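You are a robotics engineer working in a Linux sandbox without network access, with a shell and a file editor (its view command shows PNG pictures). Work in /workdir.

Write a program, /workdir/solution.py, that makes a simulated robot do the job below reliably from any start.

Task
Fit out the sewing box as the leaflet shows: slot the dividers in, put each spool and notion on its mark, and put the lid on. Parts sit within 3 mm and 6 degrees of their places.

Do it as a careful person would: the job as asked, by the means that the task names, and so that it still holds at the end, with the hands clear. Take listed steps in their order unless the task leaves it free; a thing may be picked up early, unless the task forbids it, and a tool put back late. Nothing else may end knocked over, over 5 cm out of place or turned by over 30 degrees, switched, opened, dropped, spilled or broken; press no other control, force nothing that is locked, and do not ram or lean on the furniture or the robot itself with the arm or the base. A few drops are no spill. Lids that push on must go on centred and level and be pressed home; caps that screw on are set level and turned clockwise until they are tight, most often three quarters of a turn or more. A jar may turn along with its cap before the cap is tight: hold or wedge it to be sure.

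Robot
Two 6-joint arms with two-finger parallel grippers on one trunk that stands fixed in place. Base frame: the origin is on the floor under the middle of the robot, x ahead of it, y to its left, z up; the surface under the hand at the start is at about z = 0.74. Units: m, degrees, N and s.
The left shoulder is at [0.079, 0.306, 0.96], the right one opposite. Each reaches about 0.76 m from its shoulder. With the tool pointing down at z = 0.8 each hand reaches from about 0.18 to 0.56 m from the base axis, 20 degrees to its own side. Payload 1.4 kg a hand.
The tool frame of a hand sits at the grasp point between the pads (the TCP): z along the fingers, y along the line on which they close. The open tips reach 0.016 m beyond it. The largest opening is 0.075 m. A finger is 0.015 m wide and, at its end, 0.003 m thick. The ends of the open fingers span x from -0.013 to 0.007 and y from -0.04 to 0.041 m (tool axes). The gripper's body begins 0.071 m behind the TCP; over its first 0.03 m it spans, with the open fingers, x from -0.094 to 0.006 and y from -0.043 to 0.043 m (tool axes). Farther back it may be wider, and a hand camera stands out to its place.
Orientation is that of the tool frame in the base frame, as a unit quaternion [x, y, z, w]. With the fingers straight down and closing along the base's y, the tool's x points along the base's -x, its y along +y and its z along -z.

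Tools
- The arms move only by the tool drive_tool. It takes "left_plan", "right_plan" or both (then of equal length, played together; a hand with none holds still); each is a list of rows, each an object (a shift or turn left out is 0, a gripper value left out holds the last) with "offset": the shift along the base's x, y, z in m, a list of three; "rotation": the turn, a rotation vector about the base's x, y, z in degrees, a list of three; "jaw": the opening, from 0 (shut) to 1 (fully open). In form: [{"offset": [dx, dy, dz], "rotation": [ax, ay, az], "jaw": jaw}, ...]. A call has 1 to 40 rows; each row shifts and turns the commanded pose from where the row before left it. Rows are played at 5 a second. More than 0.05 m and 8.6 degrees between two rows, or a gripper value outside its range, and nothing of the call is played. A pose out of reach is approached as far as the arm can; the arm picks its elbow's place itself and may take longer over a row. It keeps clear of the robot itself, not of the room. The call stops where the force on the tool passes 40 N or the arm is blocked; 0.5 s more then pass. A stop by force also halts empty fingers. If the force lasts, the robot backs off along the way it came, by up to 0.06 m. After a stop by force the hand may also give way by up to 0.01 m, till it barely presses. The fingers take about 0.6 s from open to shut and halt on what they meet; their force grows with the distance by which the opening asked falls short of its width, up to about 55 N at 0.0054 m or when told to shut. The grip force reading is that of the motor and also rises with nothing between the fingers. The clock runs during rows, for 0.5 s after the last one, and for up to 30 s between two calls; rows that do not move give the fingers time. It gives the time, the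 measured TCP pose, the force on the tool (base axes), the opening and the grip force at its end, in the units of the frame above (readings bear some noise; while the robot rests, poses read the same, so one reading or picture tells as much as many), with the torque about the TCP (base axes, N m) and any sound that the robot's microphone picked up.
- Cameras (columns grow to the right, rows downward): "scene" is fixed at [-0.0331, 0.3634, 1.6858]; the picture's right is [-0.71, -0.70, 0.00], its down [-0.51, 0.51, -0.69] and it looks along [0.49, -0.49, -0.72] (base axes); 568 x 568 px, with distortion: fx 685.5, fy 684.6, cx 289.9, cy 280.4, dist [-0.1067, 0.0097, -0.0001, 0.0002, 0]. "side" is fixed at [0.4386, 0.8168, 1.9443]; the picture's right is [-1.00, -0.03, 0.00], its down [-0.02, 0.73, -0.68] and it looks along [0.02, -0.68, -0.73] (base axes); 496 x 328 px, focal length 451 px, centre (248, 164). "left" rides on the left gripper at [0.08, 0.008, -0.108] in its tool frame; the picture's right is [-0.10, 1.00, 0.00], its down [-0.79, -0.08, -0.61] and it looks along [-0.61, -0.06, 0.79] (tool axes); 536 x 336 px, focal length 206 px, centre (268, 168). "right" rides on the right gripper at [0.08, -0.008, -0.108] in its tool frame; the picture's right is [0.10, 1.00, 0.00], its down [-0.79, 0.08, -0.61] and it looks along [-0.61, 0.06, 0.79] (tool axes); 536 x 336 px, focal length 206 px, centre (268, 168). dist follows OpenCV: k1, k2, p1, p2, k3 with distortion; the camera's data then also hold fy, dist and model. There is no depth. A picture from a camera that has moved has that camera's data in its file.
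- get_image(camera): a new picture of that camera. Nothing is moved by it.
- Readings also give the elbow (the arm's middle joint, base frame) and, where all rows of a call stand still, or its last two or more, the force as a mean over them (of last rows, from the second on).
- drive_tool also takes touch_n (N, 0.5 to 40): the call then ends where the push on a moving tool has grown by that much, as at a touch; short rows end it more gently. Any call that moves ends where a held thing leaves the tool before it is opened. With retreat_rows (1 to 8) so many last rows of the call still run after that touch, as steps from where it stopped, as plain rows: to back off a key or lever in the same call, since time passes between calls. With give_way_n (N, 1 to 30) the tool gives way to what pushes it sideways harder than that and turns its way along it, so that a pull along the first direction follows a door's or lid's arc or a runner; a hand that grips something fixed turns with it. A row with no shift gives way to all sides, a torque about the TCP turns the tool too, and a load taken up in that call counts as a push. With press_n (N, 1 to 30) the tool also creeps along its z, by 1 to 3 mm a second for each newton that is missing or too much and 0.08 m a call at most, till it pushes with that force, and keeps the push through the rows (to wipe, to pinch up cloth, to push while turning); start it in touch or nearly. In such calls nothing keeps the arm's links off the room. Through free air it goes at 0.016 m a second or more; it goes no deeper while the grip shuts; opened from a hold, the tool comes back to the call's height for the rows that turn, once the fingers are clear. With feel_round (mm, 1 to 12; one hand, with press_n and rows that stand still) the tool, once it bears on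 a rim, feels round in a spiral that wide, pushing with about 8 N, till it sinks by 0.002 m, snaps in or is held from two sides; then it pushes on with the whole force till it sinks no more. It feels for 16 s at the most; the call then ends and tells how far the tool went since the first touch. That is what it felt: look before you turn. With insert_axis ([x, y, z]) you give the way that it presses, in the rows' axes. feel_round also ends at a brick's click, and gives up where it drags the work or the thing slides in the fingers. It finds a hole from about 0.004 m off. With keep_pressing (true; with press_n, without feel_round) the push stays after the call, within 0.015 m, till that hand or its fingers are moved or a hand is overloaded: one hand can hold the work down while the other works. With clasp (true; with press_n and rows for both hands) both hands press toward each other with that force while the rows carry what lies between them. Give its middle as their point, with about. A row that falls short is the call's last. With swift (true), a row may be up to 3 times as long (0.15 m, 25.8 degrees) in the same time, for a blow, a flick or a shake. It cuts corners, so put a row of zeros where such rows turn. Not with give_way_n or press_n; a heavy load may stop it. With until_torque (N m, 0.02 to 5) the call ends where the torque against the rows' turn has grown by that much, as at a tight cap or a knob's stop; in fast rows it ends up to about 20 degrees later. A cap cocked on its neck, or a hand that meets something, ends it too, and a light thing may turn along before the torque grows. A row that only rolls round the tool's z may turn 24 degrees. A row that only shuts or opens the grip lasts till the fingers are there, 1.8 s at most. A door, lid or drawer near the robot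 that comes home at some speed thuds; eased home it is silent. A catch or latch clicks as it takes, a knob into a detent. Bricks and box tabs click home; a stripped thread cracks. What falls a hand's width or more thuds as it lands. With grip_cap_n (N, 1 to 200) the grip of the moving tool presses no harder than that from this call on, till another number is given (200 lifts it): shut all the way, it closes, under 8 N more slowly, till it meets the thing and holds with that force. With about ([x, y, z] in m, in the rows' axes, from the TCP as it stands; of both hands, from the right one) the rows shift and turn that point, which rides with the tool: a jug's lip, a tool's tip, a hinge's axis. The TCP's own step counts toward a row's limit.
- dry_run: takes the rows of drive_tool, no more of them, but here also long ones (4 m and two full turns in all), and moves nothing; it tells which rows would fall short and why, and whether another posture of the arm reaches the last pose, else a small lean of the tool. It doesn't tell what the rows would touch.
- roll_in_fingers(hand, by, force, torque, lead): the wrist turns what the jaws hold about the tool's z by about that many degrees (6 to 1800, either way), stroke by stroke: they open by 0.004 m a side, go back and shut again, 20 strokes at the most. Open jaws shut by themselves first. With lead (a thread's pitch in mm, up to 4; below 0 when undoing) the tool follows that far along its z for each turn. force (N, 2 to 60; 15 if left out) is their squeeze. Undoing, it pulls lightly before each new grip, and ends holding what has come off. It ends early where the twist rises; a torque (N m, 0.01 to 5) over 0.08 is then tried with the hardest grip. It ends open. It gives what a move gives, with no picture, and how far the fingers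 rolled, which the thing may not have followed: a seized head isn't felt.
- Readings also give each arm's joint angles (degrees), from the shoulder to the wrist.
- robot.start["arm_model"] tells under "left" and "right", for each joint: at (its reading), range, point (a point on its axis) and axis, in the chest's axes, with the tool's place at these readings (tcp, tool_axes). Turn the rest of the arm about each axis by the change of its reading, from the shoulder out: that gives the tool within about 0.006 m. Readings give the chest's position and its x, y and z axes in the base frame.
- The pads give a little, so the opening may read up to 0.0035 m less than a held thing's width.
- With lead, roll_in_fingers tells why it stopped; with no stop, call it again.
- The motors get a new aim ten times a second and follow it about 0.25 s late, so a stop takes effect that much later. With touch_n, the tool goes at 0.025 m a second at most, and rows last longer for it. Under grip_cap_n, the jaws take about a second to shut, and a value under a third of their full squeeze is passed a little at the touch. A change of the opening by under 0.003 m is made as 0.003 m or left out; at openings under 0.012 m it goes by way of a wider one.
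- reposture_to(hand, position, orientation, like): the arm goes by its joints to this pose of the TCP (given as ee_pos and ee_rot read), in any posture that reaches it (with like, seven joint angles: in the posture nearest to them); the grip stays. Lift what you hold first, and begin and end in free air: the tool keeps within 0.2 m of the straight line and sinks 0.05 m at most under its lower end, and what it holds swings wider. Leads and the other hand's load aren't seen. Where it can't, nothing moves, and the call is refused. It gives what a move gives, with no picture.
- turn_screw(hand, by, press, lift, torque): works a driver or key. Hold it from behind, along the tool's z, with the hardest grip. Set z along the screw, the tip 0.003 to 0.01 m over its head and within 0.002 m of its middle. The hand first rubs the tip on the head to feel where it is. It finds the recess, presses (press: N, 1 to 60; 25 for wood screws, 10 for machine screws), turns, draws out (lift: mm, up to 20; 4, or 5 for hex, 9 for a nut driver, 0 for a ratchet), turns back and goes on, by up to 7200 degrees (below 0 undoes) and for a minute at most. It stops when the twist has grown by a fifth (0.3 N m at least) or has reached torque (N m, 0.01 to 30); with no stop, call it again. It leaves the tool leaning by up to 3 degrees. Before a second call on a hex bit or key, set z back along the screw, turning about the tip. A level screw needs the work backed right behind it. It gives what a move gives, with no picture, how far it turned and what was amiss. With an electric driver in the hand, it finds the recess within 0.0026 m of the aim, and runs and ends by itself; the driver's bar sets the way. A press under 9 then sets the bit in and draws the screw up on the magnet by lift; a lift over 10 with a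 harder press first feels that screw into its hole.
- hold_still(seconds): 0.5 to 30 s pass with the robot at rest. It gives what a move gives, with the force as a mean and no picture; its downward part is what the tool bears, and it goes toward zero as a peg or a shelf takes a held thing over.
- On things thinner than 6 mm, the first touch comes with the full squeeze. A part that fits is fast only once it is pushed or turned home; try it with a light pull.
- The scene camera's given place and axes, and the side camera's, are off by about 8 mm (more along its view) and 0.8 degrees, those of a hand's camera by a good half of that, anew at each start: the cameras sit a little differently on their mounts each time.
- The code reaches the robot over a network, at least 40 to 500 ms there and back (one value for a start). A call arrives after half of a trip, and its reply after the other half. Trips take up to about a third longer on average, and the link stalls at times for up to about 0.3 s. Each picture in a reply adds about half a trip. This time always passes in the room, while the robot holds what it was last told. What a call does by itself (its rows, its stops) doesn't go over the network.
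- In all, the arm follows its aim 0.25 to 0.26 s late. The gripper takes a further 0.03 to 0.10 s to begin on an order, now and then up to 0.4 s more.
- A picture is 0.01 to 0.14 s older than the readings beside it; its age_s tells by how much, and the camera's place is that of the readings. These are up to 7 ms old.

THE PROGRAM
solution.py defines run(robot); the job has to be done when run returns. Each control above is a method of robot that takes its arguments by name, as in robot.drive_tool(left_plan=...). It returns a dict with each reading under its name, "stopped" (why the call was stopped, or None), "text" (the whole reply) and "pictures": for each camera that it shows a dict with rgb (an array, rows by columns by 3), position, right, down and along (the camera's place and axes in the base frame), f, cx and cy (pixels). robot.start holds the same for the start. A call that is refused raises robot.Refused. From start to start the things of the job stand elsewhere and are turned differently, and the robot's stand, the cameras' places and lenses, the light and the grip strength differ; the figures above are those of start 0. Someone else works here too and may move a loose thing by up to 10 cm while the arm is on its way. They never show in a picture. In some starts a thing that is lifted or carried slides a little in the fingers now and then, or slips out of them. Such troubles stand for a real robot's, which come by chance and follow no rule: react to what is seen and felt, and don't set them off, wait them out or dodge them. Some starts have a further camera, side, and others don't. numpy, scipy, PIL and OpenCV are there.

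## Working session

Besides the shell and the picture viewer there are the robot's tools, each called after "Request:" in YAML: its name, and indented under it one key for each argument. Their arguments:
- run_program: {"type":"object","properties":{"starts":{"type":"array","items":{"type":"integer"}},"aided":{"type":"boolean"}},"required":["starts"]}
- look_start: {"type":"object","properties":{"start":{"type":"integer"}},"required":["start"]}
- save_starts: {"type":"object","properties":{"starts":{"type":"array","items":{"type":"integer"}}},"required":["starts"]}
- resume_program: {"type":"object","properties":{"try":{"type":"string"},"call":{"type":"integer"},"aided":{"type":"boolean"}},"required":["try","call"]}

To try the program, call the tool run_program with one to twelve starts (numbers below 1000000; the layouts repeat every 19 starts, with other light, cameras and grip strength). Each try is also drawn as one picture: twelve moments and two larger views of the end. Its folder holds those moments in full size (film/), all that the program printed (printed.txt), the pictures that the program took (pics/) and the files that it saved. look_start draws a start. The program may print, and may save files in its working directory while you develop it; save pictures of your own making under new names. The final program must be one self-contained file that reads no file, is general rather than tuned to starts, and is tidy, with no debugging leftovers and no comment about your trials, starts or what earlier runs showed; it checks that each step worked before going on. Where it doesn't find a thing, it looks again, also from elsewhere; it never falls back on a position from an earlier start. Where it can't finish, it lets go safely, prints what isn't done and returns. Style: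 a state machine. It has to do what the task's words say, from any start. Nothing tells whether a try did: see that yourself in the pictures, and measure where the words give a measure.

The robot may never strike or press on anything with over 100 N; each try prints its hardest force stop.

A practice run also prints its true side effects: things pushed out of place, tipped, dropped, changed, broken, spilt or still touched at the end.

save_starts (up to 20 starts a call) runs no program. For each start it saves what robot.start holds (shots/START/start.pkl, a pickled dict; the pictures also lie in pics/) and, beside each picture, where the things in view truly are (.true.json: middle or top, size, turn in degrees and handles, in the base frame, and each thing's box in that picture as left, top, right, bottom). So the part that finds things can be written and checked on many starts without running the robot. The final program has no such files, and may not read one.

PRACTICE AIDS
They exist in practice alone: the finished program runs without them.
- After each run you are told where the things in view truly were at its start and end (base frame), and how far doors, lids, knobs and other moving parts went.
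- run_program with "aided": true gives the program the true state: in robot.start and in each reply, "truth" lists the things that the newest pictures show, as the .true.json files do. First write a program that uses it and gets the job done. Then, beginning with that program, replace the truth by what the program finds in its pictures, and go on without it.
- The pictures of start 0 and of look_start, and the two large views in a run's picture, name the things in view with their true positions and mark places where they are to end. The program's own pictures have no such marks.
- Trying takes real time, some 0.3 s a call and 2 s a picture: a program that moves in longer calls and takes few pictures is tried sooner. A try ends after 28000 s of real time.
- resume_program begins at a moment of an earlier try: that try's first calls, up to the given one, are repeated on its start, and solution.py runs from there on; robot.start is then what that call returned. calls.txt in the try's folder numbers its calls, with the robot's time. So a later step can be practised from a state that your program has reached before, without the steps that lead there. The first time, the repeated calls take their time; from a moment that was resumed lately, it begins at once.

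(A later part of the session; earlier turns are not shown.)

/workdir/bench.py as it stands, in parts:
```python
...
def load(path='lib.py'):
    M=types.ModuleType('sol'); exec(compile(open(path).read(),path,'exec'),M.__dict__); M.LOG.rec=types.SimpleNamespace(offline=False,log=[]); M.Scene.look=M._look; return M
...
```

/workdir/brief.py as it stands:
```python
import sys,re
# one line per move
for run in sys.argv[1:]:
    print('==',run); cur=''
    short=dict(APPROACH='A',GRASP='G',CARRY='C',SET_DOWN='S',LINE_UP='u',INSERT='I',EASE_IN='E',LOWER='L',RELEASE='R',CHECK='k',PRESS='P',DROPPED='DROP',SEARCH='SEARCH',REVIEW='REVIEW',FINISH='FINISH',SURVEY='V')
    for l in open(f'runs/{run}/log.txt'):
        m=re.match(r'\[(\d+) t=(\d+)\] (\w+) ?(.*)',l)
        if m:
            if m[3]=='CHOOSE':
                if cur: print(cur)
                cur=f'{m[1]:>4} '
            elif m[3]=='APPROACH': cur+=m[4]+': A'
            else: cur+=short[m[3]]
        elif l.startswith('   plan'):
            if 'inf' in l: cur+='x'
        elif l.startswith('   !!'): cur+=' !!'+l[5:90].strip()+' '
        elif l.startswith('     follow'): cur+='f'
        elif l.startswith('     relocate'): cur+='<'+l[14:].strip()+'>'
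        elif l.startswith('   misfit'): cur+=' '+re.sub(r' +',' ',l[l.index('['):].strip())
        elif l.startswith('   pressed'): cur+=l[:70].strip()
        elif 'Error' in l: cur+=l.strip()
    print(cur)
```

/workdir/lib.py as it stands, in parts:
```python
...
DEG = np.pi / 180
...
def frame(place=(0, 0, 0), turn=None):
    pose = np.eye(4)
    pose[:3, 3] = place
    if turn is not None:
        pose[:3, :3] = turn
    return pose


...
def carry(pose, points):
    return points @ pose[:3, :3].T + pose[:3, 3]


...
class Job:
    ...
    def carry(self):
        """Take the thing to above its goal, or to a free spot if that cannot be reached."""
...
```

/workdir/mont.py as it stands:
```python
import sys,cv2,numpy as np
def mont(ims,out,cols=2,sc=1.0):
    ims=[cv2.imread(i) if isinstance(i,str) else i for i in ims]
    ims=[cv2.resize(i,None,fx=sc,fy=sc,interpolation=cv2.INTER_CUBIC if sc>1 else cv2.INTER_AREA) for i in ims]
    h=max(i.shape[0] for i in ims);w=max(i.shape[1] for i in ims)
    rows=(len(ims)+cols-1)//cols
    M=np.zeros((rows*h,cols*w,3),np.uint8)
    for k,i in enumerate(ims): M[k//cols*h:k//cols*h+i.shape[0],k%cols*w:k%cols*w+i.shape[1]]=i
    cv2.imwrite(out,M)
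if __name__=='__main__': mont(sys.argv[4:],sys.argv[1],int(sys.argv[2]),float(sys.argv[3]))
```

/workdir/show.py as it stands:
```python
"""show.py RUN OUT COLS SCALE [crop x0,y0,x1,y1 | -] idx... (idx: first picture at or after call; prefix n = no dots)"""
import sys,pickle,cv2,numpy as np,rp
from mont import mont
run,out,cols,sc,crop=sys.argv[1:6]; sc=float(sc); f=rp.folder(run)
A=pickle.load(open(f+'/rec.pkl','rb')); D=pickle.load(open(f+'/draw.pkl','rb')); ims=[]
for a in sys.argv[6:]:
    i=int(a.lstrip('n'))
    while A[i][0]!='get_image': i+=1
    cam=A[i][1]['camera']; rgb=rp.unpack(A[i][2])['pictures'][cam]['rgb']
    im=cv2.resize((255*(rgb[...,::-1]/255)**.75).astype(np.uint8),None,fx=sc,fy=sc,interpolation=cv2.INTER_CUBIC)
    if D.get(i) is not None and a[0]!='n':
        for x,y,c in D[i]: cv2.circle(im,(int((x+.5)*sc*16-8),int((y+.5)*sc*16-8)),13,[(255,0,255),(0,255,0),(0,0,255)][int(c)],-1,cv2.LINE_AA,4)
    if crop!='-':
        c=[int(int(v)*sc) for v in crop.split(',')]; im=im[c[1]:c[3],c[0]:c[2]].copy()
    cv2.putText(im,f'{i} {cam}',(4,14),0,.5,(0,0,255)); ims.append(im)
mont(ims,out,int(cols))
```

```bash
cd /workdir; python brief.py 016_start3 016_start4 | cut -c1-260
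```

```text
== 016_start3
V
  18 xteal spool: AGCSRk
  40 xxbox: AGCSRk
  62 box: AGCSRk
  86 long divider: AGCuILRk [-0.2 -0.2 -0.2] 0.8 deg 0.0
 119 xfirst short divider: AGCSRk
 141 first short divider: AGCuILRk [-0.2 -0.4 -0.3] 0.0 deg -0.0
 173 xsecond short divider: AGCSRk
 195 second short divider: AGCuILRk [ 0.2 0.2 -0.1] 0.3 deg -0.1
 228 yellow spool: AGCSRk
 250 yellow spool: AGCSRk
 272 yellow spool: AGCuILRk [-0.5 -0.7 0.1] 0.7 deg -86.5
 300 pink spool: AGCSRk
 321 pink spool: AGCuILRk [-0.3 -0.6 0.2] 0.1 deg 69.2
 349 blue spool: AGCuILfRk [-0. -0.2 0.2] 0.4 deg -15.9
 384 teal spool: AGCuILRk [ 0.1 -0.4 0.1] 0.1 deg 12.6
 415 needle case: AGCuILRk [-0.7 0. -0.1] 0.4 deg -37.6
 442 thimble: AGCuILRk [-0.3 -0.9 0. ] 0.6 deg 5.9
 470 pin tin: AGCuILRk [ 1.6 -0.9 0. ] 1.3 deg -50.2
 497 pin tin: AGCuILRk [ 0.1 -0.1 -0. ] 0.7 deg -48.6
 527 measuring tape: AGCuILRk [ 0.9 -3.4 0.5] 0.6 deg -59.4
 556 measuring tape: AGCuILRk [ 0.7 -2.6 0.3] 0.2 deg -54.6
 587 measuring tape: AGCuILRk [ 0.6 -1.6 0.2] 0.4 deg -56.2
 619 pincushion: AGCuILRk [-0. -1. 0.1] 0.9 deg 51.3
 648 REVIEWff<thimble True [260.6  58.2 756.8]> [ 0.1 0.1 -0.8] 0.5 deg 0.0 [ 0.1 -0.3 -0.7] 0.2 deg 0.0 [ 0.5 0.6 -0.7] 0.9 deg 0.1 [-0.7 -0.5 -0.2] 0.3 deg -86.5 [-0.7 -0.3 -0.1] 0.0 deg 69.2 [ 0.3 0.2 -0.1] 0.3 deg -15.9 [ 1.2 0.3 -0.5] 1.6 deg 12.6 [-0.9 0
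 652 lid: AGfCuILRPpressed [0.1 0.9 0.1] [ 0.5 -0.6 23.5] .1749, -0.153, 1.1649]k [1.1 0.1 0.4] 0.7 deg -0.2
 702 lid: Aff<lid True [ 364.3 -123.7  769.9]>
 706 lid: Aff<box False False>ff<lid True [ 351.8 -113.3  767.7]>
 710 SEARCH
 741 SEARCH
 773 SEARCH
 805 FINISH
== 016_start4
V
  18 yellow spool: AGCSRk
  43 box: AGfCSRk
  65 long divider: AGCuIELRk [ 0.7 -0.2 -0.2] 1.5 deg -0.1
 100 first short divider: AGCuILRk [-0.2 -0.4 0. ] 1.3 deg -0.0
 138 second short divider: AGCuILRk [ 0. 0.1 -0.1] 0.8 deg -0.1
 171 yellow spool: AGffCuILRk [ 0.4 -0.6 0. ] 0.3 deg -83.6
 207 pink spool: AG !!stopped in row 8 (left hand): the held thing left the tool; the commanded pose is no DROP
 221 pink spool: AGCSRk
 243 pink spool: AGCuILRk [0.3 0.2 0.2] 0.4 deg -75.8
 279 blue spool: AGCSRk
 301 blue spool: AGCuILRkf [-0.6 -0.3 -0.2] 1.1 deg -67.0
 336 teal spool: AGCuILRk [-0.2 -0.1 -0. ] 0.6 deg -18.7
 370 needle case: AGCuILRk [ 0.2 0.3 -0.1] 0.8 deg -6.9
 399 thimble: AGCuILRk [-0.7 0.6 -0.1] 0.6 deg 70.6
 431 pin tin: AGCuILRk [-0.6 -1.3 -0.2] 1.2 deg -84.3
 468 measuring tape: AGCuILRk [-0.4 0.4 0. ] 0.2 deg 50.0
 498 pincushion: AGCuILRk [ 0.1 0.4 -0. ] 1.3 deg 57.0
 529 REVIEW [ 0.1 -0.4 -0.7] 0.9 deg -0.0 [ 0.1 -0.1 -0.7] 0.1 deg -0.1 [-0.3 0.3 -0.8] 0.4 deg -0.0 [ 0.3 -0.5 -0.2] 0.4 deg -83.6 [ 0.9 0.1 -0.2] 0.3 deg -75.8 [-0.7 -0.1 -0.2] 0.3 deg -67.0 [-0.4 -0.4 -0.3] 0.8 deg -18.7 [ 0.7 0.3 -0.3] 0.4 deg -6.9 [-0.8 0
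 533 lid: AGCuILRPpressed [-1.  -1.3 -0.2] [-1.5 -0.4 24.6] 0.1779, -0.14, 1.1542] !!stopped in row 2 (right hand): the force on the tool passed its limit at 40 N (the r  !!['stops so far: 1, the hardest at 40 N']  !!['stops so far: 1, the hardest at 40 N'] k 
 589 FINISH !!['stops so far: 1, the hardest at 40 N']  !!['stops so far: 1, the hardest at 40 N'] 
```

```bash
cd /workdir; python brief.py 016_start16 016_start17 | cut -c1-260
```

```text
== 016_start16
V
  18 needle case: AGCSRkff<yellow spool True [ 329.1 -123.5  762.5]>
  40 box: AGCSRk
  61 long divider: AGCuIELRk [ 0.4 0.4 -0.2] 0.2 deg 0.1
 102 xfirst short divider: AGCSRk
 126 first short divider: AGCuILRk [-0.7 0. 0.1] 0.1 deg 0.3
 160 xsecond short divider: AGCSRk
 185 second short divider: AGCuILRk [-0. 0.2 -0.1] 0.6 deg 0.1
 222 yellow spool: AGCuILRk [-0.4 0.7 0.1] 1.0 deg -55.9
 254 pink spool: AGCuILRk [ 0.5 0.3 -0.1] 1.0 deg -9.8
 284 blue spool: AGCuILRk [ 0.3 -0.5 0.2] 0.3 deg -65.9
 311 teal spool: AGCuILRk [ 0.6 0.4 -0. ] 0.9 deg -50.7
 340 needle case: AGCuILRk [ 0.6 0.5 -0.1] 0.8 deg 48.7
 367 thimble: AGCuILRk [-1.3 -1.2 -0.1] 0.3 deg 55.2
 398 thimble: AGCuILRk [ 0.1 -0.3 -0.2] 0.5 deg 56.7
 428 xpin tin: AGCSRk
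 453 pin tin: AGCS !!stopped in row 4 (right hand): the held thing left the tool; the commanded pose is n DROP
 471 xpin tin: AGCSRk
 493 pin tin: AGCSRk
 515 pin tin: AGCuILRk [-0.9 -0.1 -0.1] 0.9 deg 64.8
 544 measuring tape: AGCuILRk [-1.2 0.9 -0.2] 1.1 deg -36.6
 573 pincushion: AGCuILffRk [0.7 3.2 0.3] 0.3 deg -82.9
 607 pincushion: Aff<pincushion False [274.7 101.6 767.1]>ff<pincushion False False>
 614 SEARCH
 633 pincushion: A !!None ["right hand out of reach, approached as far as the arm can: row 2 (row 2: the 
 640 pincushion: Aff<pincushion False False>
 648 SEARCH
 667 pincushion: A !!None ["right hand out of reach, approached as far as the arm can: row 1 (row 1: the 
 674 pincushion: Aff<pincushion False [274.2 101.  767.1]>GffCuILRk [0.4 0.6 0.1] 0.1 deg -86.8
 704 REVIEW [ 0.2 -0.3 -0.7] 1.0 deg 0.1 [-0.3 0. -0.6] 0.8 deg 0.0 [-0.3 0.3 -0.7] 0.4 deg 0.1 [-0.5 0.8 -0.2] 1.0 deg -55.9 [ 0.7 0.1 -0.1] 0.8 deg -9.8 [ 0.3 -0.5 -0.1] 0.6 deg -65.9 [-0.3 0.1 -0.2] 0.3 deg -50.7 [ 0.6 0.2 -0.1] 0.5 deg 48.7 [-0.8 0.5 -0.3]
 709 lid: AGCuILRPpressed [ 0.1 -0.7 -2.6] [-0.8 -1.  22.8] w: [0.1739, -0.132, 1.15]k [ 0.7 -0.2 0.2] 0.7 deg -0.1
 763 FINISH
== 016_start17
V
  18 measuring tape: AGCSRk
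  42 box: AGCSRk
  67 long divider: AGCuILRk [ 0.4 -0.1 -0.1] 0.8 deg -0.1
 109 xfirst short divider: AGCSRk
 131 first short divider: AGCuILRk [ 0.5 0.1 -0.2] 0.3 deg 0.2
 167 xsecond short divider: AGCSRk
 189 second short divider: AGCuILRk [ 0.1 -0.1 -0. ] 0.5 deg 0.2
 224 yellow spool: AGCuILRk [-0.1 0.4 0.1] 0.3 deg 23.2
 256 pink spool: AGCSRk
 277 pink spool: AGCuILRk [ 0.2 -0.2 0.3] 0.6 deg 86.5
 312 blue spool: AG !!stopped in row 5 (right hand): the held thing left the tool; the commanded pose is n DROP
 329 blue spool: AGCSRk
 353 blue spool: AGCuILRk [0.7 0.4 0.1] 0.2 deg 83.2
 379 teal spool: AGCSRk
 402 teal spool: AGCuILRk [ 0. -0.3 0.1] 0.2 deg 88.1
 430 needle case: AGCuILRk [ 0. -0.7 -0.2] 1.3 deg -10.7
 457 thimble: AGCuILRk [ 0.1 0. -0.1] 0.3 deg -10.3
 488 pin tin: AGCuILRk [-0.7 0.3 -0.2] 0.3 deg 4.1
 524 measuring tape: AGCuILRk [-0.9 0.2 0. ] 0.4 deg -35.3
 556 pincushion: AGCuILRk [-0.2 -0.4 -0. ] 1.0 deg -73.6
 584 REVIEW [ 0. -0.3 -0.8] 1.1 deg -0.2 [-0.1 0. -0.8] 0.3 deg 0.2 [ 0.2 -0. -0.8] 0.2 deg 0.2 [ 0. 0.5 -0.3] 0.3 deg 23.2 [ 0.5 -0.2 -0.2] 0.7 deg 86.5 [ 0.5 0.7 -0.2] 0.8 deg 83.2 [-0.1 -0.8 -0.3] 0.5 deg 88.1 [ 0.3 -0.8 -0.4] 0.5 deg -10.7 [-0.1 0.1 -0.4] 
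 589 lid: AGCufILRPpressed [-1.1  0.7 -2. ] [-0.8  0.1 24.4] 629, -0.1542, 1.1709] !!stopped in row 2 (right hand): the force on the tool passed its limit at 40 N (the r  !!['stops so far: 1, the hardest at 40 N']  !!['stops so far: 1, the hardest at 40 N'] k 
 644 lid: A !!['stops so far: 1, the hardest at 40 N']  !!['stops so far: 1, the hardest at 40 N']  !!['stops so far: 1, the hardest at 40 N']  !!['stops so far: 1, the hardest at 40 N'] G !!['stops so far: 1, the hardest at 40 N']  !!['stops so far: 1, the ha
 690 FINISH !!['stops so far: 1, the hardest at 40 N']  !!['stops so far: 1, the hardest at 40 N'] 
```

```bash
cd /workdir; sed -n '/^\[648 /,$p' runs/016_start3/log.txt | cut -c1-220 | grep -v misfit | head -70
```

```text
[648 t=1261] CHOOSE 
[648 t=1261] REVIEW pincushion
     look [('box', 328, 0.73), ('long divider', 115, 0.8), ('first short divider', 68, 0.72), ('second short divider', 65, 0.79), ('pincushion', 83, 0.66), ('pin tin', 100, 0.87), ('measuring tape', 48, 0.64), ('yellow s
     follow thimble 48 0.37 [  1.6 465.1 377. ]
     follow thimble 31 0.48 [  1.6 465.1 143.2]
     relocate thimble True [260.6  58.2 756.8]
     look [('box', 231, 0.86), ('long divider', 102, 0.64), ('first short divider', 76, 0.91), ('second short divider', 35, 1.0), ('pincushion', 136, 0.51), ('pin tin', 113, 0.87), ('measuring tape', 55, 0.73), ('yellow 
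[652 t=1272] CHOOSE 
   plan lid final 1.63 ('right', 39.4, array([ 4.5,  1.2, 53.8]), 51)
[652 t=1272] APPROACH lid
     look [('lid', 260, 0.72)]
     look [('lid', 253, 0.67)]
     look [('lid', 187, 0.57)]
[659 t=1289] GRASP lid
   grasp miss [-2.   0.5 -2.6]
   width 22.700000000000003 23.4 59.4
     look [('lid', 185, 0.43)]
     follow lid 190 0.64 [  2.  677.3 725.2]
[666 t=1301] CARRY lid
   watcher [235.5 164.9  81.7]
[669 t=1322] LINE_UP lid
     look [('box', 98, 0.87), ('lid', 317, 0.58)]
   seen [ 5.5  0.5 28.5  7.2 -2.1 29.3] [ 0.5  0.4 -0.5]
   centred [-0.2  0.6 13.   0.5 -0.5 13.3]
     look [('box', 95, 0.81), ('lid', 316, 0.5)]
   seen [ 0.2  0.5 13.1  1.  -0.7 13.5] [ 0.   0.2 -1.1]
[676 t=1328] INSERT lid
     look [('box', 50, 1.0), ('lid', 309, 0.67)]
   seen [-0.7  2.  -0.8  0.1  0.8 -0.1] [-1.  -0.4  1.4]
[679 t=1338] LOWER lid
     look [('box', 50, 1.0), ('lid', 307, 0.65)]
   seen [-0.3  1.7 -0.9  0.2  0.9  0.1] [-1.9 -1.2  1.3]
     look [('box', 50, 1.0), ('lid', 306, 0.67)]
   seen [ 0.1  1.2 -1.1  0.4  0.7 -0.1] [-0.5 -2.6  2.9]
[685 t=1345] RELEASE lid
[690 t=1356] PRESS lid
     look [('lid', 378, 0.61)]
   pressed [0.1 0.9 0.1] [ 0.5 -0.6 23.5] .1749, -0.153, 1.1649]
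right joints allow a turn about the tool's z of: [110.0, -130.0]
chest position: [-0.0002, 0.0002, 0.9601]
chest axes: [[1.0, 0.0, 0.0002], [0.0, 1.0, 0.0], [-0.0002, 0.0, 1.0]]
   watcher [266.  225.   81.7]
[700 t=1389] CHECK lid
     look [('box', 65, 0.96), ('lid', 430, 0.58)]
[702 t=1389] CHOOSE 
   plan lid final 0.12 ('left', 39.4, array([ 0.,  0., 56.]), 0)
[702 t=1389] APPROACH lid
     look [('lid', 321, 0.24)]
     follow lid 320 0.33 [  -0.5 -190.6 -228.8]
     follow lid 321 0.29 [  -0.5 -190.6 -229.4]
     relocate lid True [ 364.3 -123.7  769.9]
[706 t=1407] CHOOSE 
   plan lid final 0.12 ('right', 39.4, array([ 0.,  0., 56.]), 0)
[706 t=1407] APPROACH lid
     look [('box', 211, 0.1), ('lid', 287, 0.36), ('long divider', 46, 0.26), ('first short divider', 12, 0.1), ('second short divider', 35, 0.17), ('pincushion', 51, 0.03), ('pin tin', 67, 0.13), ('yellow spool', 61, 0.
     follow box 216 0.19 [  -3.4 -550.5 -595.6]
     follow box 219 0.15 [  -3.4 -550.5 -562.5]
     relocate box False False
     follow lid 304 0.42 [  1.7 709.  585.4]
     follow lid 298 0.48 [  1.7 709.  971. ]
     relocate lid True [ 351.8 -113.3  767.7]
[710 t=1423] CHOOSE 
[710 t=1423] SEARCH 
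[741 t=1488] CHOOSE 
[741 t=1488] SEARCH 
[773 t=1563] CHOOSE 
[773 t=1563] SEARCH 
[805 t=1637] CHOOSE 
[805 t=1637] FINISH 
```

View /workdir/runs/016_start3/film.png

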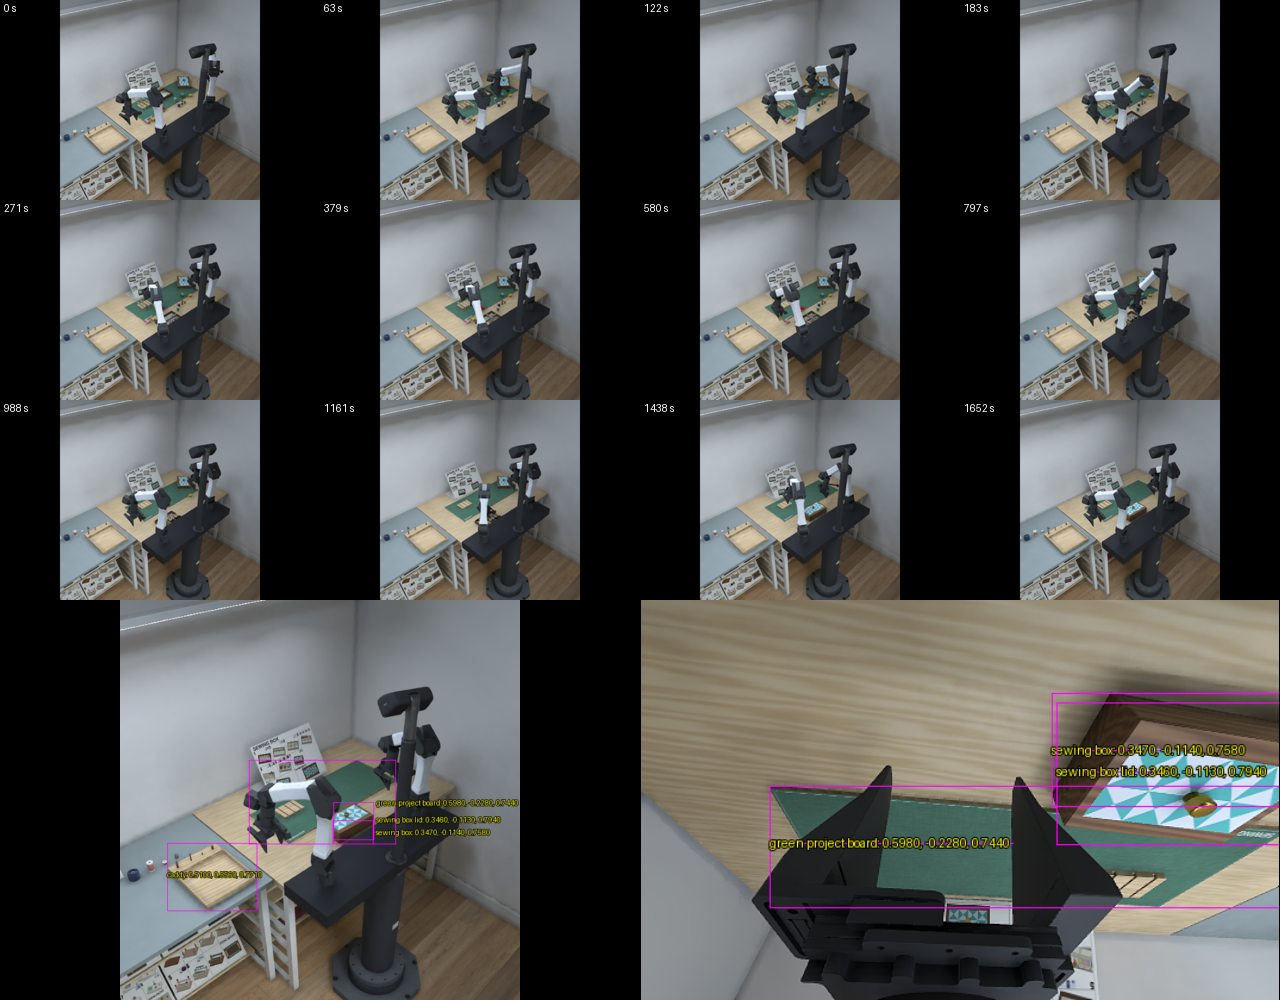

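```bash
cd /workdir; cat > calls.py <<'EOF'
import sys,pickle,numpy as np
from scipy.spatial.transform import Rotation as Ro
L=pickle.load(open(f'runs/{sys.argv[1]}/rec.pkl','rb')); np.set_printoptions(precision=0,suppress=True)
for i in range(int(sys.argv[2]),min(int(sys.argv[3]),len(L))):
    n,k,r=L[i]
    if n=='get_image': print(i,'pic',k['camera']); continue
    out=[]
    for a in('left','right'):
        if a+'_plan' in k or '-b' in sys.argv:
            T=Ro.from_quat(r[a+'_ee_rot']).as_matrix()
            out.append(f"{a[0]} {len(k.get(a+'_plan',[]))} {1000*np.array(r[a+'_ee_pos'])} h{np.degrees(np.arctan2(-T[0,1],T[1,1])):.0f} t{np.degrees(np.arcsin(np.clip(-T[2,0],-1,1))):.0f} w{1000*r[a+'_grip_width']:.1f} F{np.array(r[a+'_force'])}")
    print(i,'t%.0f'%r['t'],*out,{x:y for x,y in k.items() if 'plan' not in x} or '',r['stopped'] or '')
EOF
python calls.py 016_start3 688 709; echo; sed -n '/^\[7[0-9][0-9] .*RELEASE lid/,$p' runs/016_start16/log.txt | cut -c1-200 | grep -v chest;  python calls.py 016_start16 748 770
```

```text
688 t1352 r 10 [295.   7. 842.] h106 t52 w29.5 F[-0.  0. -0.]  
689 t1354 r 7 [296.   7. 872.] h106 t52 w29.5 F[-1.  0. -1.]  
690 t1356 r 4 [296.   7. 872.] h107 t52 w74.8 F[1. 1. 0.] {'grip_cap_n': 200} 
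691 pic right
692 pic left
693 t1363 l 28 [284. 381. 949.] h-8 t9 w75.0 F[0. 0. 0.]  
694 t1368 r 22 [295.   5. 855.] h45 t0 w0.0 F[-0. -1. -0.]  
695 t1371 r 7 [294.   6. 842.] h45 t0 w0.0 F[ 1. -0.  2.]  
696 t1372 r 4 [294.   6. 842.] h45 t0 w0.0 F[1. 1. 1.]  
697 t1377 r 20 [293.   6. 840.] h46 t1 w0.0 F[ 0. -1. 24.] {'press_n': 25} 
698 t1379 r 9 [293.   4. 842.] h45 t-0 w0.0 F[-1. -2.  3.]  
699 t1381 r 4 [292.   3. 834.] h45 t-1 w74.6 F[-0. -0.  0.] {'grip_cap_n': 200} 
700 t1389 l 28 [525.  93. 834.] h-110 t45 w75.0 F[-1.  1.  0.]  
701 pic right
702 pic left
703 t1397 r 30 [ 281. -380.  898.] h0 t6 w74.6 F[ 1. -0. -1.]  
704 t1402 l 22 [293.  -3. 875.] h-53 t1 w38.9 F[-0. -0.  0.]  
705 pic left
706 t1407 l 4 [293.  -3. 875.] h-53 t1 w38.9 F[ 0. -0.  1.]  
707 t1413 l 26 [282. 383. 950.] h-8 t8 w38.9 F[ 1. -0.  0.]  
708 t1418 r 23 [ 366. -141.  818.] h42 t-5 w39.4 F[ 1. -4.  7.]  

[746 t=1400] RELEASE lid
[751 t=1411] PRESS lid
     look [('lid', 439, 0.68)]
   pressed [ 0.1 -0.7 -2.6] [-0.8 -1.  22.8] w: [0.1739, -0.132, 1.15]
right joints allow a turn about the tool's z of: [120.0, -110.0]
   watcher [223.8 264.7  83.5]
[761 t=1441] CHECK lid
     look [('box', 56, 0.98), ('lid', 396, 0.6)]
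   misfit lid [ 0.7 -0.2  0.2] 0.7 deg -0.1
[763 t=1441] CHOOSE 
[763 t=1441] FINISH 
748 t1404 r 4 [299.  42. 822.] h14 t15 w29.6 F[1. 0. 0.] {'grip_cap_n': 200} 
749 t1407 r 10 [299.  42. 838.] h14 t16 w29.6 F[ 0.  0. -0.]  
750 t1409 r 7 [299.  41. 866.] h15 t15 w29.6 F[0. 1. 0.]  
751 t1411 r 4 [299.  42. 866.] h15 t16 w74.4 F[ 0. -0. -1.] {'grip_cap_n': 200} 
752 pic right
753 pic left
754 t1418 l 28 [282. 377. 948.] h1 t6 w74.7 F[ 0. -0. -0.]  
755 t1422 r 16 [297.  40. 850.] h59 t3 w0.0 F[-1. -1. -1.]  
756 t1424 r 5 [296.  41. 839.] h59 t3 w0.0 F[ 1. -0.  2.]  
757 t1425 r 4 [296.  41. 840.] h59 t3 w0.0 F[-1. -1. -1.]  
758 t1430 r 20 [296.  41. 836.] h59 t3 w0.0 F[-1. -1. 23.] {'press_n': 25} 
759 t1432 r 9 [298.  48. 839.] h59 t5 w0.0 F[-1. -2.  3.]  
760 t1434 r 4 [295.  47. 827.] h59 t3 w74.7 F[-0.  0. -0.] {'grip_cap_n': 200} 
761 t1441 l 26 [519. 160. 830.] h-89 t44 w74.7 F[-1. -1. -0.]  
762 pic right
763 pic left
764 t1448 l 26 [282. 378. 947.] h1 t6 w74.7 F[0. 0. 1.]  
765 t1456 r 33 [ 284. -384.  894.] h-1 t10 w74.7 F[0. 0. 1.]  
```

```bash
cd /workdir; python - <<'EOF'
import pickle
L=pickle.load(open('runs/016_start3/rec.pkl','rb')); print(L[697][2]['text']); print(list(L[697][2]))
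EOF
python calls.py 016_start4 579 592;  python calls.py 016_start17 634 652; python calls.py 015_start0 $(grep 'PRESS' runs/015_start0/log.txt | head -1 | sed 's/\[\([0-9]*\) .*/\1/') 9999 | head -20
```

```text
t: 1376.9
left_ee_pos: [0.2833, 0.3811, 0.9488]
left_ee_rot: [0.073, 0.994, 0.001, 0.076]
left_force: [0.7, 0.2, -0.1]
left_mean force: [0.5, -0.17, 0.16]
left_ft_torque: [-0.02, 0.01, -0.02]
left_grip_width: 0.075
left_grip_force: 0.0
left_joint angles: [-17.6, -6.1, 0.0, 116.6, 61.4, 86.8, -25.7]
left_elbow: [0.052, 0.298, 1.223]
right_ee_pos: [0.2931, 0.0064, 0.8399]
right_ee_rot: [-0.387, 0.922, 0.008, 0.006]
right_force: [0.5, -0.6, 23.5]
right_mean force: [0.75, 0.31, 18.83]
right_ft_torque: [-0.09, 0.08, -0.02]
right_grip_width: 0.0
right_grip_force: 46.0
right_joint angles: [51.8, 39.1, 0.0, 84.2, 55.7, 89.5, 6.3]
right_elbow: [0.1749, -0.153, 1.1649]
right joints allow a turn about the tool's z of: [110.0, -130.0]
chest position: [-0.0002, 0.0002, 0.9601]
chest axes: [[1.0, 0.0, 0.0002], [0.0, 1.0, 0.0], [-0.0002, 0.0, 1.0]]
['stopped', 'text', 't', 'left_ee_pos', 'left_ee_rot', 'left_force', 'left_mean force', 'left_ft_torque', 'left_grip_width', 'left_grip_force', 'left_joint angles', 'left_elbow', 'right_ee_pos', 'right_ee_rot', 'right_force', 'right_mean force', 'right_ft_torque', 'right_grip_width', 'right_grip_force', 'right_joint angles', 'right_elbow', "right joints allow a turn about the tool's z of", 'chest position', 'chest axes', 'pictures']
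579 pic left
580 t1187 l 28 [285. 380. 949.] h3 t9 w74.8 F[ 1. -0. -0.]  
581 t1191 r 17 [307.  24. 855.] h58 t2 w0.0 F[-0. -1.  0.]  
582 t1193 r 7 [306.  24. 842.] h58 t2 w0.0 F[ 1. -1.  2.]  
583 t1195 r 4 [306.  24. 842.] h58 t2 w0.0 F[-1.  0.  0.]  
584 t1200 r 20 [306.  24. 838.] h58 t3 w0.0 F[-2. -0. 25.] {'press_n': 25} 
585 t1201 r 9 [303.  19. 843.] h58 t1 w0.0 F[-0.  1.  0.]  stopped in row 2 (right hand): the force on the tool passed its limit at 40 N (the readings are from after the stop); the commanded pose is now the measured one
586 t1203 r 4 [304.  21. 841.] h58 t2 w75.0 F[-1. -1.  0.] {'grip_cap_n': 200} 
587 t1210 l 28 [521. 120. 832.] h-102 t46 w74.8 F[-0. -0. -1.]  
588 pic right
589 pic left
590 t1218 l 28 [285. 380. 947.] h3 t9 w74.8 F[1. 0. 0.]  
591 t1225 r 28 [ 284. -380.  946.] h-2 t9 w75.0 F[ 0. -1.  0.]  
634 pic left
635 t1200 l 28 [282. 381. 949.] h3 t7 w74.9 F[-0. -0.  1.]  
636 t1206 r 25 [278.   4. 859.] h60 t1 w0.0 F[1. 0. 0.]  
637 t1208 r 7 [277.   6. 846.] h61 t1 w0.0 F[0. 0. 1.]  
638 t1210 r 4 [277.   5. 844.] h61 t1 w0.0 F[0. 0. 0.]  
639 t1214 r 20 [278.   7. 840.] h60 t2 w0.0 F[-1.  0. 24.] {'press_n': 25} 
640 t1215 r 9 [275.   0. 844.] h60 t0 w0.0 F[-1.  0. -0.]  stopped in row 2 (right hand): the force on the tool passed its limit at 40 N (the readings are from after the stop); the commanded pose is now the measured one
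641 t1217 r 4 [275.   2. 842.] h61 t0 w74.9 F[-0. -0. -0.] {'grip_cap_n': 200} 
642 t1224 l 28 [518.  69. 833.] h-104 t45 w74.9 F[-1.  1. -0.]  
643 pic right
644 pic left
645 t1232 r 27 [ 282. -378.  946.] h0 t8 w74.9 F[ 1. -0. -1.]  
646 t1237 l 20 [274.  -3. 876.] h-57 t0 w39.0 F[ 0. -0.  0.]  
647 pic left
648 t1240 l 7 [273.  -3. 844.] h-58 t1 w39.0 F[-0.  0. -0.]  
649 pic left
650 t1242 l 5 [274.  -4. 826.] h-58 t1 w39.0 F[1. 0. 1.]  
651 pic left
1466 t2866 r 4 [291.  16. 883.] h61 t40 w75.0 F[-0. -0.  0.] {'grip_cap_n': 200} 
1467 pic right
1468 t2871 r 14 [292.  17. 854.] h48 t5 w0.0 F[ 0.  0. -0.]  
1469 t2872 r 5 [292.  16. 842.] h47 t5 w0.0 F[ 0. -1.  3.]  
1470 t2874 r 4 [292.  16. 843.] h48 t5 w0.0 F[ 0. -1.  0.]  
1471 t2879 r 20 [292.  16. 839.] h48 t5 w0.0 F[-1. -2. 25.] {'press_n': 25} 
1472 t2882 r 9 [293.  16. 842.] h48 t4 w0.0 F[-2. -2.  5.]  
1473 t2884 r 4 [298.  18. 828.] h47 t5 w75.0 F[-0. -0. -0.] {'grip_cap_n': 200} 
1474 pic right
1475 t2892 r 31 [ 286. -387.  899.] h2 t11 w75.0 F[-0. -0.  0.]  
```

```bash
cd /workdir; sed -n '/^\[573 /,/^\[704 /p' runs/016_start16/log.txt | cut -c1-210 | head -90
```

```text
[573 t=1039] CHOOSE 
   plan pincushion final 0.61 ('left', 62, array([ 0.,  0., 29.]), 0)
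[573 t=1039] APPROACH pincushion
     look [('pincushion', 121, 0.74)]
     look [('pincushion', 154, 0.72)]
     look [('pincushion', 160, 0.62)]
[580 t=1056] GRASP pincushion
   grasp miss [ 0.3 -0.7  0.9]
   width 45.900000000000006 46 10.3
     look [('pincushion', 135, 0.7)]
[585 t=1065] CARRY pincushion
[586 t=1070] LINE_UP pincushion
     look [('box', 339, 0.65), ('pincushion', 136, 0.57)]
   seen [ 1.6  0.8 53.3  1.6  0.8 53.3] [1.3 0.9 0.2]
   centred [-0.2 -0.1 32.5 -0.2 -0.1 32.5]
     look [('box', 326, 0.68), ('pincushion', 148, 0.6), ('yellow spool', 23, 0.2)]
   seen [-0.6 -0.9 32.7 -0.6 -0.9 32.7] [-0.8  0.2 -0.5]
[589 t=1072] INSERT pincushion
     look [('box', 311, 0.69), ('pincushion', 147, 0.63)]
   seen [ 0.3 -0.1 17.4  0.3 -0.1 17.4] [ 0.  -0.2  0. ]
[591 t=1076] LOWER pincushion
   centred [-0.1 -0.6  4.3 -0.1 -0.6  4.3]
     look [('box', 272, 0.67), ('pincushion', 135, 0.58)]
   seen [-1.5  0.   1.8 -1.5  0.   1.8] [-1.3  0.   1.6]
   centred [ 0.5 -0.4  2.3  0.5 -0.4  2.3]
     look [('box', 280, 0.66), ('pincushion', 133, 0.39)]
     follow pincushion 115 0.63 [  0.6 290.1 267.1]
     follow pincushion 116 0.63 [  0.6 290.1 272.5]
   seen [ 1.7 -0.9  1.8  1.7 -0.9  1.8] [-0.9  0.3  4.3]
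[601 t=1090] RELEASE pincushion
[606 t=1100] CHECK pincushion
     look [('box', 367, 0.66), ('pincushion', 113, 0.57)]
   misfit pincushion [0.7 3.2 0.3] 0.3 deg -82.9
[607 t=1100] CHOOSE 
   plan pincushion final 2.73 ('left', 55, array([ 0.,  0., 33.]), 0)
[607 t=1100] APPROACH pincushion
     look [('pincushion', 109, 0.51)]
     look [('pincushion', 132, 0.42)]
     follow pincushion 133 0.42 [  0.9 417.7 443.3]
     follow pincushion 128 0.36 [  0.9 417.7 438.3]
     relocate pincushion False [274.7 101.6 767.1]
     look [('pincushion', 128, 0.41)]
     follow pincushion 140 0.39 [  0.7 334.  331.5]
     follow pincushion 138 0.42 [  0.7 334.  342.1]
     relocate pincushion False False
[614 t=1116] CHOOSE 
[614 t=1116] SEARCH 
[633 t=1149] CHOOSE 
   plan pincushion final 3.27 ('right', 55, array([ 1.5, -1. , 32.8]), 10)
   plan pincushion spot 2.50 ('right', 55, array([ 1.5, -1. , 32.8]), 10)
[633 t=1149] APPROACH pincushion
     look [('pincushion', 124, 0.9)]
     look [('pincushion', 129, 0.84)]
   !! None ["right hand out of reach, approached as far as the arm can: row 2 (row 2: the arm would meet the robot's body; short by 0.004 m and 0.0 degrees)"]
[640 t=1176] CHOOSE 
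   plan pincushion final 2.75 ('left', 55, array([ 0.,  0., 33.]), 0)
[640 t=1176] APPROACH pincushion
     look [('pincushion', 111, 0.51)]
     look [('pincushion', 125, 0.49)]
     look [('pincushion', 130, 0.46)]
     follow pincushion 126 0.51 [  0.6 285.7 288.4]
     follow pincushion 128 0.52 [  0.6 285.7 289.9]
     relocate pincushion False False
[648 t=1199] CHOOSE 
[648 t=1199] SEARCH 
[667 t=1232] CHOOSE 
   plan pincushion final 4.69 ('right', 55, array([ 1.4, -1.1, 32.8]), 10)
   plan pincushion spot 3.92 ('right', 55, array([ 1.4, -1.1, 32.8]), 10)
[667 t=1232] APPROACH pincushion
     look [('pincushion', 120, 0.92)]
     look [('pincushion', 129, 0.83)]
   !! None ["right hand out of reach, approached as far as the arm can: row 1 (row 1: the arm would meet the robot's body; short by 0.006 m and 0.0 degrees)"]
[674 t=1257] CHOOSE 
   plan pincushion final 2.47 ('left', 55, array([ 0.,  0., 33.]), 0)
[674 t=1257] APPROACH pincushion
     look [('pincushion', 107, 0.57)]
     look [('pincushion', 134, 0.5)]
     look [('pincushion', 137, 0.43)]
     follow pincushion 136 0.49 [  0.7 354.3 349.9]
     follow pincushion 133 0.39 [  0.7 354.3 349.5]
     relocate pincushion False [274.2 101.  767.1]
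[681 t=1276] GRASP pincushion
   grasp miss [ 0.3 -0.1  0.4]
   width 45.5 46 14.0
     look [('pincushion', 101, 0.48)]
     follow pincushion 114 0.59 [   2.6 1264.3 1179.2]
     follow pincushion 115 0.63 [   2.6 1264.3 1130.2]
[686 t=1286] CARRY pincushion
[687 t=1291] LINE_UP pincushion
     look [('box', 342, 0.66), ('pincushion', 138, 0.68)]
```

```bash
cd /workdir; sed -i 's/precision=0/precision=1/' calls.py; python calls.py 016_start16 592 607; sed -n '/^\[527 /,/^\[619 /p' runs/016_start3/log.txt | grep -E 'seen|RELEASE|plan|misfit|centred|width' | cut -c1-150;  python calls.py 016_start3 545 556;  python calls.py 016_start3 576 587
```

```text
592 t1078 l 5 [274.2 106.2 777.8] h1 t-5 w45.9 F[-1.1 -0.4  0.2]  
593 t1080 l 4 [274.6 104.2 775.4] h1 t-5 w45.9 F[0.2 0.2 0.8]  
594 t1082 l 5 [273.4 104.5 773.1] h1 t-5 w45.9 F[-1.3  0.   1.6]  
595 pic left
596 t1084 l 4 [274.1 105.7 773.9] h1 t-4 w45.9 F[ 1.3 -0.1 -0.2]  
597 t1085 l 4 [274.5 103.9 774.6] h1 t-4 w45.9 F[-0.3 -0.4 -0.2]  
598 t1086 l 4 [276.4 103.8 774.2] h1 t-4 w45.9 F[-0.5 -1.1 -0.7]  
599 t1088 l 4 [274.8 104.1 773.6] h1 t-4 w45.9 F[ 1.4  0.4 -1. ]  
600 t1090 l 5 [276.  103.7 773.1] h0 t-4 w45.9 F[-0.9  0.3  4.3]  
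601 pic left
602 t1092 l 2 [276.1 104.2 773.3] h1 t-4 w45.9 F[-0.1  0.  -0.4]  
603 t1094 l 4 [276.  104.1 773.3] h0 t-4 w51.8 F[-0.1 -0.1 -0.3] {'grip_cap_n': 200} 
604 t1097 l 10 [276.6 104.7 792.5] h1 t-4 w51.8 F[ 0.7 -0.9 -0.5]  
605 t1099 l 7 [276.2 105.6 822.1] h1 t-4 w51.8 F[-0.2  0.3 -0.1]  
606 t1100 l 4 [276.3 105.3 823. ] h0 t-4 w74.7 F[ 0.7  0.4 -0.1] {'grip_cap_n': 200} 
   plan measuring tape final 0.42 ('right', 53.4, array([-1.5,  0.9, 23.8]), 10)
   width 36.7 37.4 16.6
   seen [ 0.3  0.6 55.2  0.3  0.6 55.2] [ 0.   0.5 -0.6]
   centred [ 1.4 -1.5 33.6  1.4 -1.5 33.6]
   seen [ 1.3 -1.5 33.7  1.3 -1.5 33.7] [-1.   0.6 -0.3]
   seen [ 0.4 -0.2 18.3  0.4 -0.2 18.3] [ 0.7  0.8 -0.2]
   centred [ 0.4 -0.5  3.3  0.4 -0.5  3.3]
   seen [ 0.2 -0.3  2.7  0.2 -0.3  2.7] [ 0.2 -0.2  3.7]
[550 t=1084] RELEASE measuring tape
   misfit measuring tape [ 0.9 -3.4  0.5] 0.6 deg -59.4
   plan measuring tape final 1.26 ('left', 46.4, array([-1.4,  1. , 23.8]), 10)
   width 37.199999999999996 37.4 17.4
   seen [ 0.8 -0.5 54.2  0.8 -0.5 54.2] [ 0.2  0.4 -0.4]
   centred [-0.1 -0.4 32.7 -0.1 -0.4 32.7]
   seen [-1.5 -0.4 32.3 -1.5 -0.4 32.3] [-0.8 -0.1  0.8]
   seen [ 1.2  0.8 18.4  1.2  0.8 18.4] [0.2 0.6 0.5]
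   centred [ 0.  -0.2  2.2  0.  -0.2  2.2]
   seen [ 1.4 -0.5  1.9  1.4 -0.5  1.9] [ 0.3 -1.3  2.5]
[581 t=1144] RELEASE measuring tape
   misfit measuring tape [ 0.7 -2.6  0.3] 0.2 deg -54.6
   plan measuring tape final 0.81 ('left', 46.4, array([-1.4,  1. , 23.8]), 10)
   width 37.0 37.4 18.3
   seen [ 0.9 -0.2 54.6  0.9 -0.2 54.6] [-0.9 -0.1  0.1]
   centred [-1.2  1.1 30.1 -1.2  1.1 30.1]
   seen [-1.2  1.3 30.  -1.2  1.3 30. ] [ 0.7 -0.3  0.4]
   seen [ 0.5 -0.9 18.1  0.5 -0.9 18.1] [-0.1  0.4 -1. ]
   centred [-0.2  0.3  2.6 -0.2  0.3  2.6]
   seen [0.4 0.3 2.2 0.4 0.3 2.2] [-0.2  0.1  1.9]
   seen [0.4 0.2 2.1 0.4 0.2 2.1] [-0.5  1.2  3.8]
[613 t=1195] RELEASE measuring tape
   misfit measuring tape [ 0.6 -1.6  0.2] 0.4 deg -56.2
545 pic right
546 t1080 r 5 [327.7   5.7 779.5] h0 t11 w36.7 F[-0.1 -0.6 -0.4]  
547 t1081 r 4 [327.5   5.5 774.7] h0 t11 w36.7 F[ 0.2  0.4 -0.2]  
548 t1083 r 4 [327.1   5.7 774. ] h0 t11 w36.7 F[-0.6 -0.5 -0.9]  
549 t1084 r 4 [327.2   5.2 772.9] h0 t11 w36.7 F[ 0.2 -0.2  3.7]  
550 pic right
551 t1086 r 2 [328.9   7.3 775.3] h0 t11 w36.7 F[ 0.7  0.4 -0.6]  
552 t1088 r 4 [330.    7.1 774.8] h0 t11 w43.8 F[ 1.5 -0.5  0.6] {'grip_cap_n': 200} 
553 t1091 r 10 [332.2   7.2 793.9] h0 t11 w43.8 F[0.  0.2 0.4]  
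554 t1093 r 7 [333.5   6.3 823.5] h0 t11 w43.8 F[ 0.3  1.  -0.7]  
555 t1094 r 4 [333.4   6.8 823.8] h0 t11 w74.8 F[-0.9 -0.8  0.2] {'grip_cap_n': 200} 
576 t1137 l 4 [323.1   0.  771.6] h-8 t10 w37.2 F[ 0.1 -0.2  1. ]  
577 t1139 l 4 [322.1  -1.4 771.4] h-8 t10 w37.2 F[ 0.   0.  -0.3]  
578 t1140 l 4 [323.1  -0.5 771.4] h-8 t10 w37.2 F[-0.1  0.8  0. ]  
579 t1142 l 4 [322.5  -1.  770.4] h-8 t10 w37.2 F[-0.1  0.8  0.4]  
580 t1144 l 4 [322.9  -0.9 770. ] h-8 t10 w37.2 F[ 0.3 -1.3  2.5]  
581 pic left
582 t1146 l 2 [322.7  -1.3 770.2] h-8 t10 w37.2 F[-0.3  0.2 -0.1]  
583 t1147 l 4 [322.9  -1.1 770.2] h-8 t10 w43.1 F[-0.5 -0.4 -0.4] {'grip_cap_n': 200} 
584 t1150 l 10 [322.6  -0.8 788.3] h-8 t10 w43.1 F[0.8 1.  0.7]  
585 t1152 l 7 [323.1  -1.1 818.5] h-8 t10 w43.1 F[-0.7  0.2 -0.3]  
586 t1154 l 4 [323.5  -1.5 818.6] h-8 t10 w75.0 F[-0.1 -0.5 -0.5] {'grip_cap_n': 200} 
```

```bash
cd /workdir; export OMP_NUM_THREADS=1 OPENBLAS_NUM_THREADS=1; cat > t_trunk.py <<'EOF'
import sys,pickle,glob,numpy as np,bench
M=bench.load('lib.py'); globals().update({k:v for k,v in vars(M).items() if not k.startswith('__')})
np.set_printoptions(precision=0,suppress=True,linewidth=200)
R=[]
for f in sorted(glob.glob('runs/01[56]_*/rec.pkl')):
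    L=pickle.load(open(f,'rb'))
    for i,(n,k,r) in enumerate(L):
        if n!='drive_tool': continue
        for a,s in(('left',1),('right',-1)):
            if a+'_plan' not in k: continue
            T=frame(1000*np.array(r[a+'_ee_pos']),Rotation.from_quat(r[a+'_ee_rot']).as_matrix())
            cam=carry(T,np.array([80.,8*s,-108]))
            g=np.hypot(max(cam[0]-175,0),max(cam[2]-862,0))
            R.append((g,f[5:-8],i,a,cam,T[:3,3],"body" in r['text'],np.arctan2(-T[0,1],T[1,1])/DEG))
for r in [r for r in R if r[6]]: print('BLOCK',*r)
last=None;n=0
for r in sorted(R,key=lambda r:r[0]):
    if (r[1],r[2]//15)!=last and n<14: print('%.0f'%r[0],*r[1:]); n+=1
    last=(r[1],r[2]//15)
EOF
python t_trunk.py | cut -c1-150; python show.py 016_start16 v/a.png 2 1.2 - 611 613 600 607 2>&1 | tail -1;  python calls.py 016_start16 607 614
```

```text
BLOCK 169.09799152216004 016_start16 639 right [343.  52. 876.] [265. 111. 784.] True 142.3227458994701
BLOCK 171.05553829140592 016_start16 673 right [344.  54. 886.] [262. 110. 796.] True 144.47293179015074
6 015_start1 603 left [169. -10. 868.] [270. -10. 778.] False 7.936302300417955
6 015_start1 636 left [169.  65. 868.] [269.  65. 778.] False 7.6389737135137
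16 016_start4 494 right [185.  16. 874.] [272.  25. 771.] False -1.3291006966958085
20 016_start4 464 right [ 188. -104.  877.] [272. -47. 788.] False 28.537076754999354
21 015_start1 633 left [168.  64. 883.] [270.  65. 795.] False 7.5332702702620615
21 016_start4 486 right [187.  17. 880.] [273.  24. 776.] False -1.7983877338295184
22 016_start4 461 right [ 189. -103.  878.] [272. -46. 788.] False 28.754826237955474
23 016_start4 436 right [ 196. -281.  870.] [ 291. -249.  780.] False 15.019611526940642
23 015_start5 155 left [198.  26. 850.] [326.  15. 810.] False -1.1514070567095749
23 015_start1 600 left [168.  -9. 885.] [270. -10. 796.] False 7.569736814194193
23 016_start4 438 right [ 197. -280.  870.] [ 291. -249.  780.] False 15.01003770516571
24 016_start4 453 right [ 189. -105.  881.] [272. -48. 791.] False 28.37864887260069
24 015_start5 164 left [199.  25. 818.] [327.  14. 778.] False -1.004537836408625
24 015_start5 167 left [199.  25. 818.] [327.  14. 778.] False -0.9691970503742043
607 pic left
608 t1105 l 8 [277.4 104.9 831.3] h10 t-0 w54.8 F[ 0.6  0.3 -0.2]  
609 pic left
610 t1108 l 7 [277.2 104.2 798.5] h10 t-1 w54.8 F[0.1 0.4 0. ]  
611 pic left
612 t1112 l 5 [277.5 104.3 777.8] h10 t-1 w54.8 F[-0.1 -0.1  0.6]  
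613 pic left
```

```bash
cd /workdir; export OMP_NUM_THREADS=1 OPENBLAS_NUM_THREADS=1; sed -i 's/g=np.hypot(max(cam\[0\]-175,0),max(cam\[2\]-862,0))/P=carry(T,HAND.points[HAND.points[:,0]<11]); G=np.hypot(np.maximum(P[:,0]-175,0),np.maximum(P[:,2]-862,0)); g=G.min(); cam=HAND.points[HAND.points[:,0]<11][G.argmin()]/' t_trunk.py; python t_trunk.py | cut -c1-150
```

```text
BLOCK 4.346645294572909 016_start16 639 right [-90.  48. -71.] [265. 111. 784.] True 142.3227458994701
BLOCK 15.714631292352275 016_start16 673 right [-82.  48. -71.] [262. 110. 796.] True 144.47293179015074
0 015_start0 34 right [-50.  48. -71.] [220.  22. 784.] False 91.98871662632315
1 016_start16 53 right [ 10.  48. -75.] [224.  40. 777.] False 89.2083663861908
4 016_start16 639 right [-90.  48. -71.] [265. 111. 784.] True 142.3227458994701
6 015_start0 31 right [ 10.  41. -57.] [214.  17. 815.] False 92.22192566125494
7 015_start1 94 right [-58.  48. -71.] [234.  58. 778.] False 96.44500711198096
10 016_start4 57 right [ 10.  48. -82.] [233.  23. 780.] False 88.46561451144365
10 015_start1 96 right [-66.  48. -71.] [238.  61. 776.] False 96.11758613649835
11 016_start4 60 right [ 10.  48. -90.] [235.  24. 772.] False 88.24291330729527
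11 015_start0 41 right [  7.  45. -57.] [221.  22. 821.] False 91.95285430217547
11 016_start4 61 right [ 10.  48. -90.] [236.  24. 772.] False 88.24291330729527
11 016_start4 55 right [  7.  45. -57.] [229.  18. 811.] False 88.79566834442318
12 016_start4 62 right [ 10.  48. -75.] [236.  23. 791.] False 88.33247024162287
12 015_start0 42 right [  7.  45. -57.] [221.  22. 822.] False 92.10464146416338
13 015_start5 89 right [  6.  48. -71.] [232. -18. 775.] False 87.66253031283576
```

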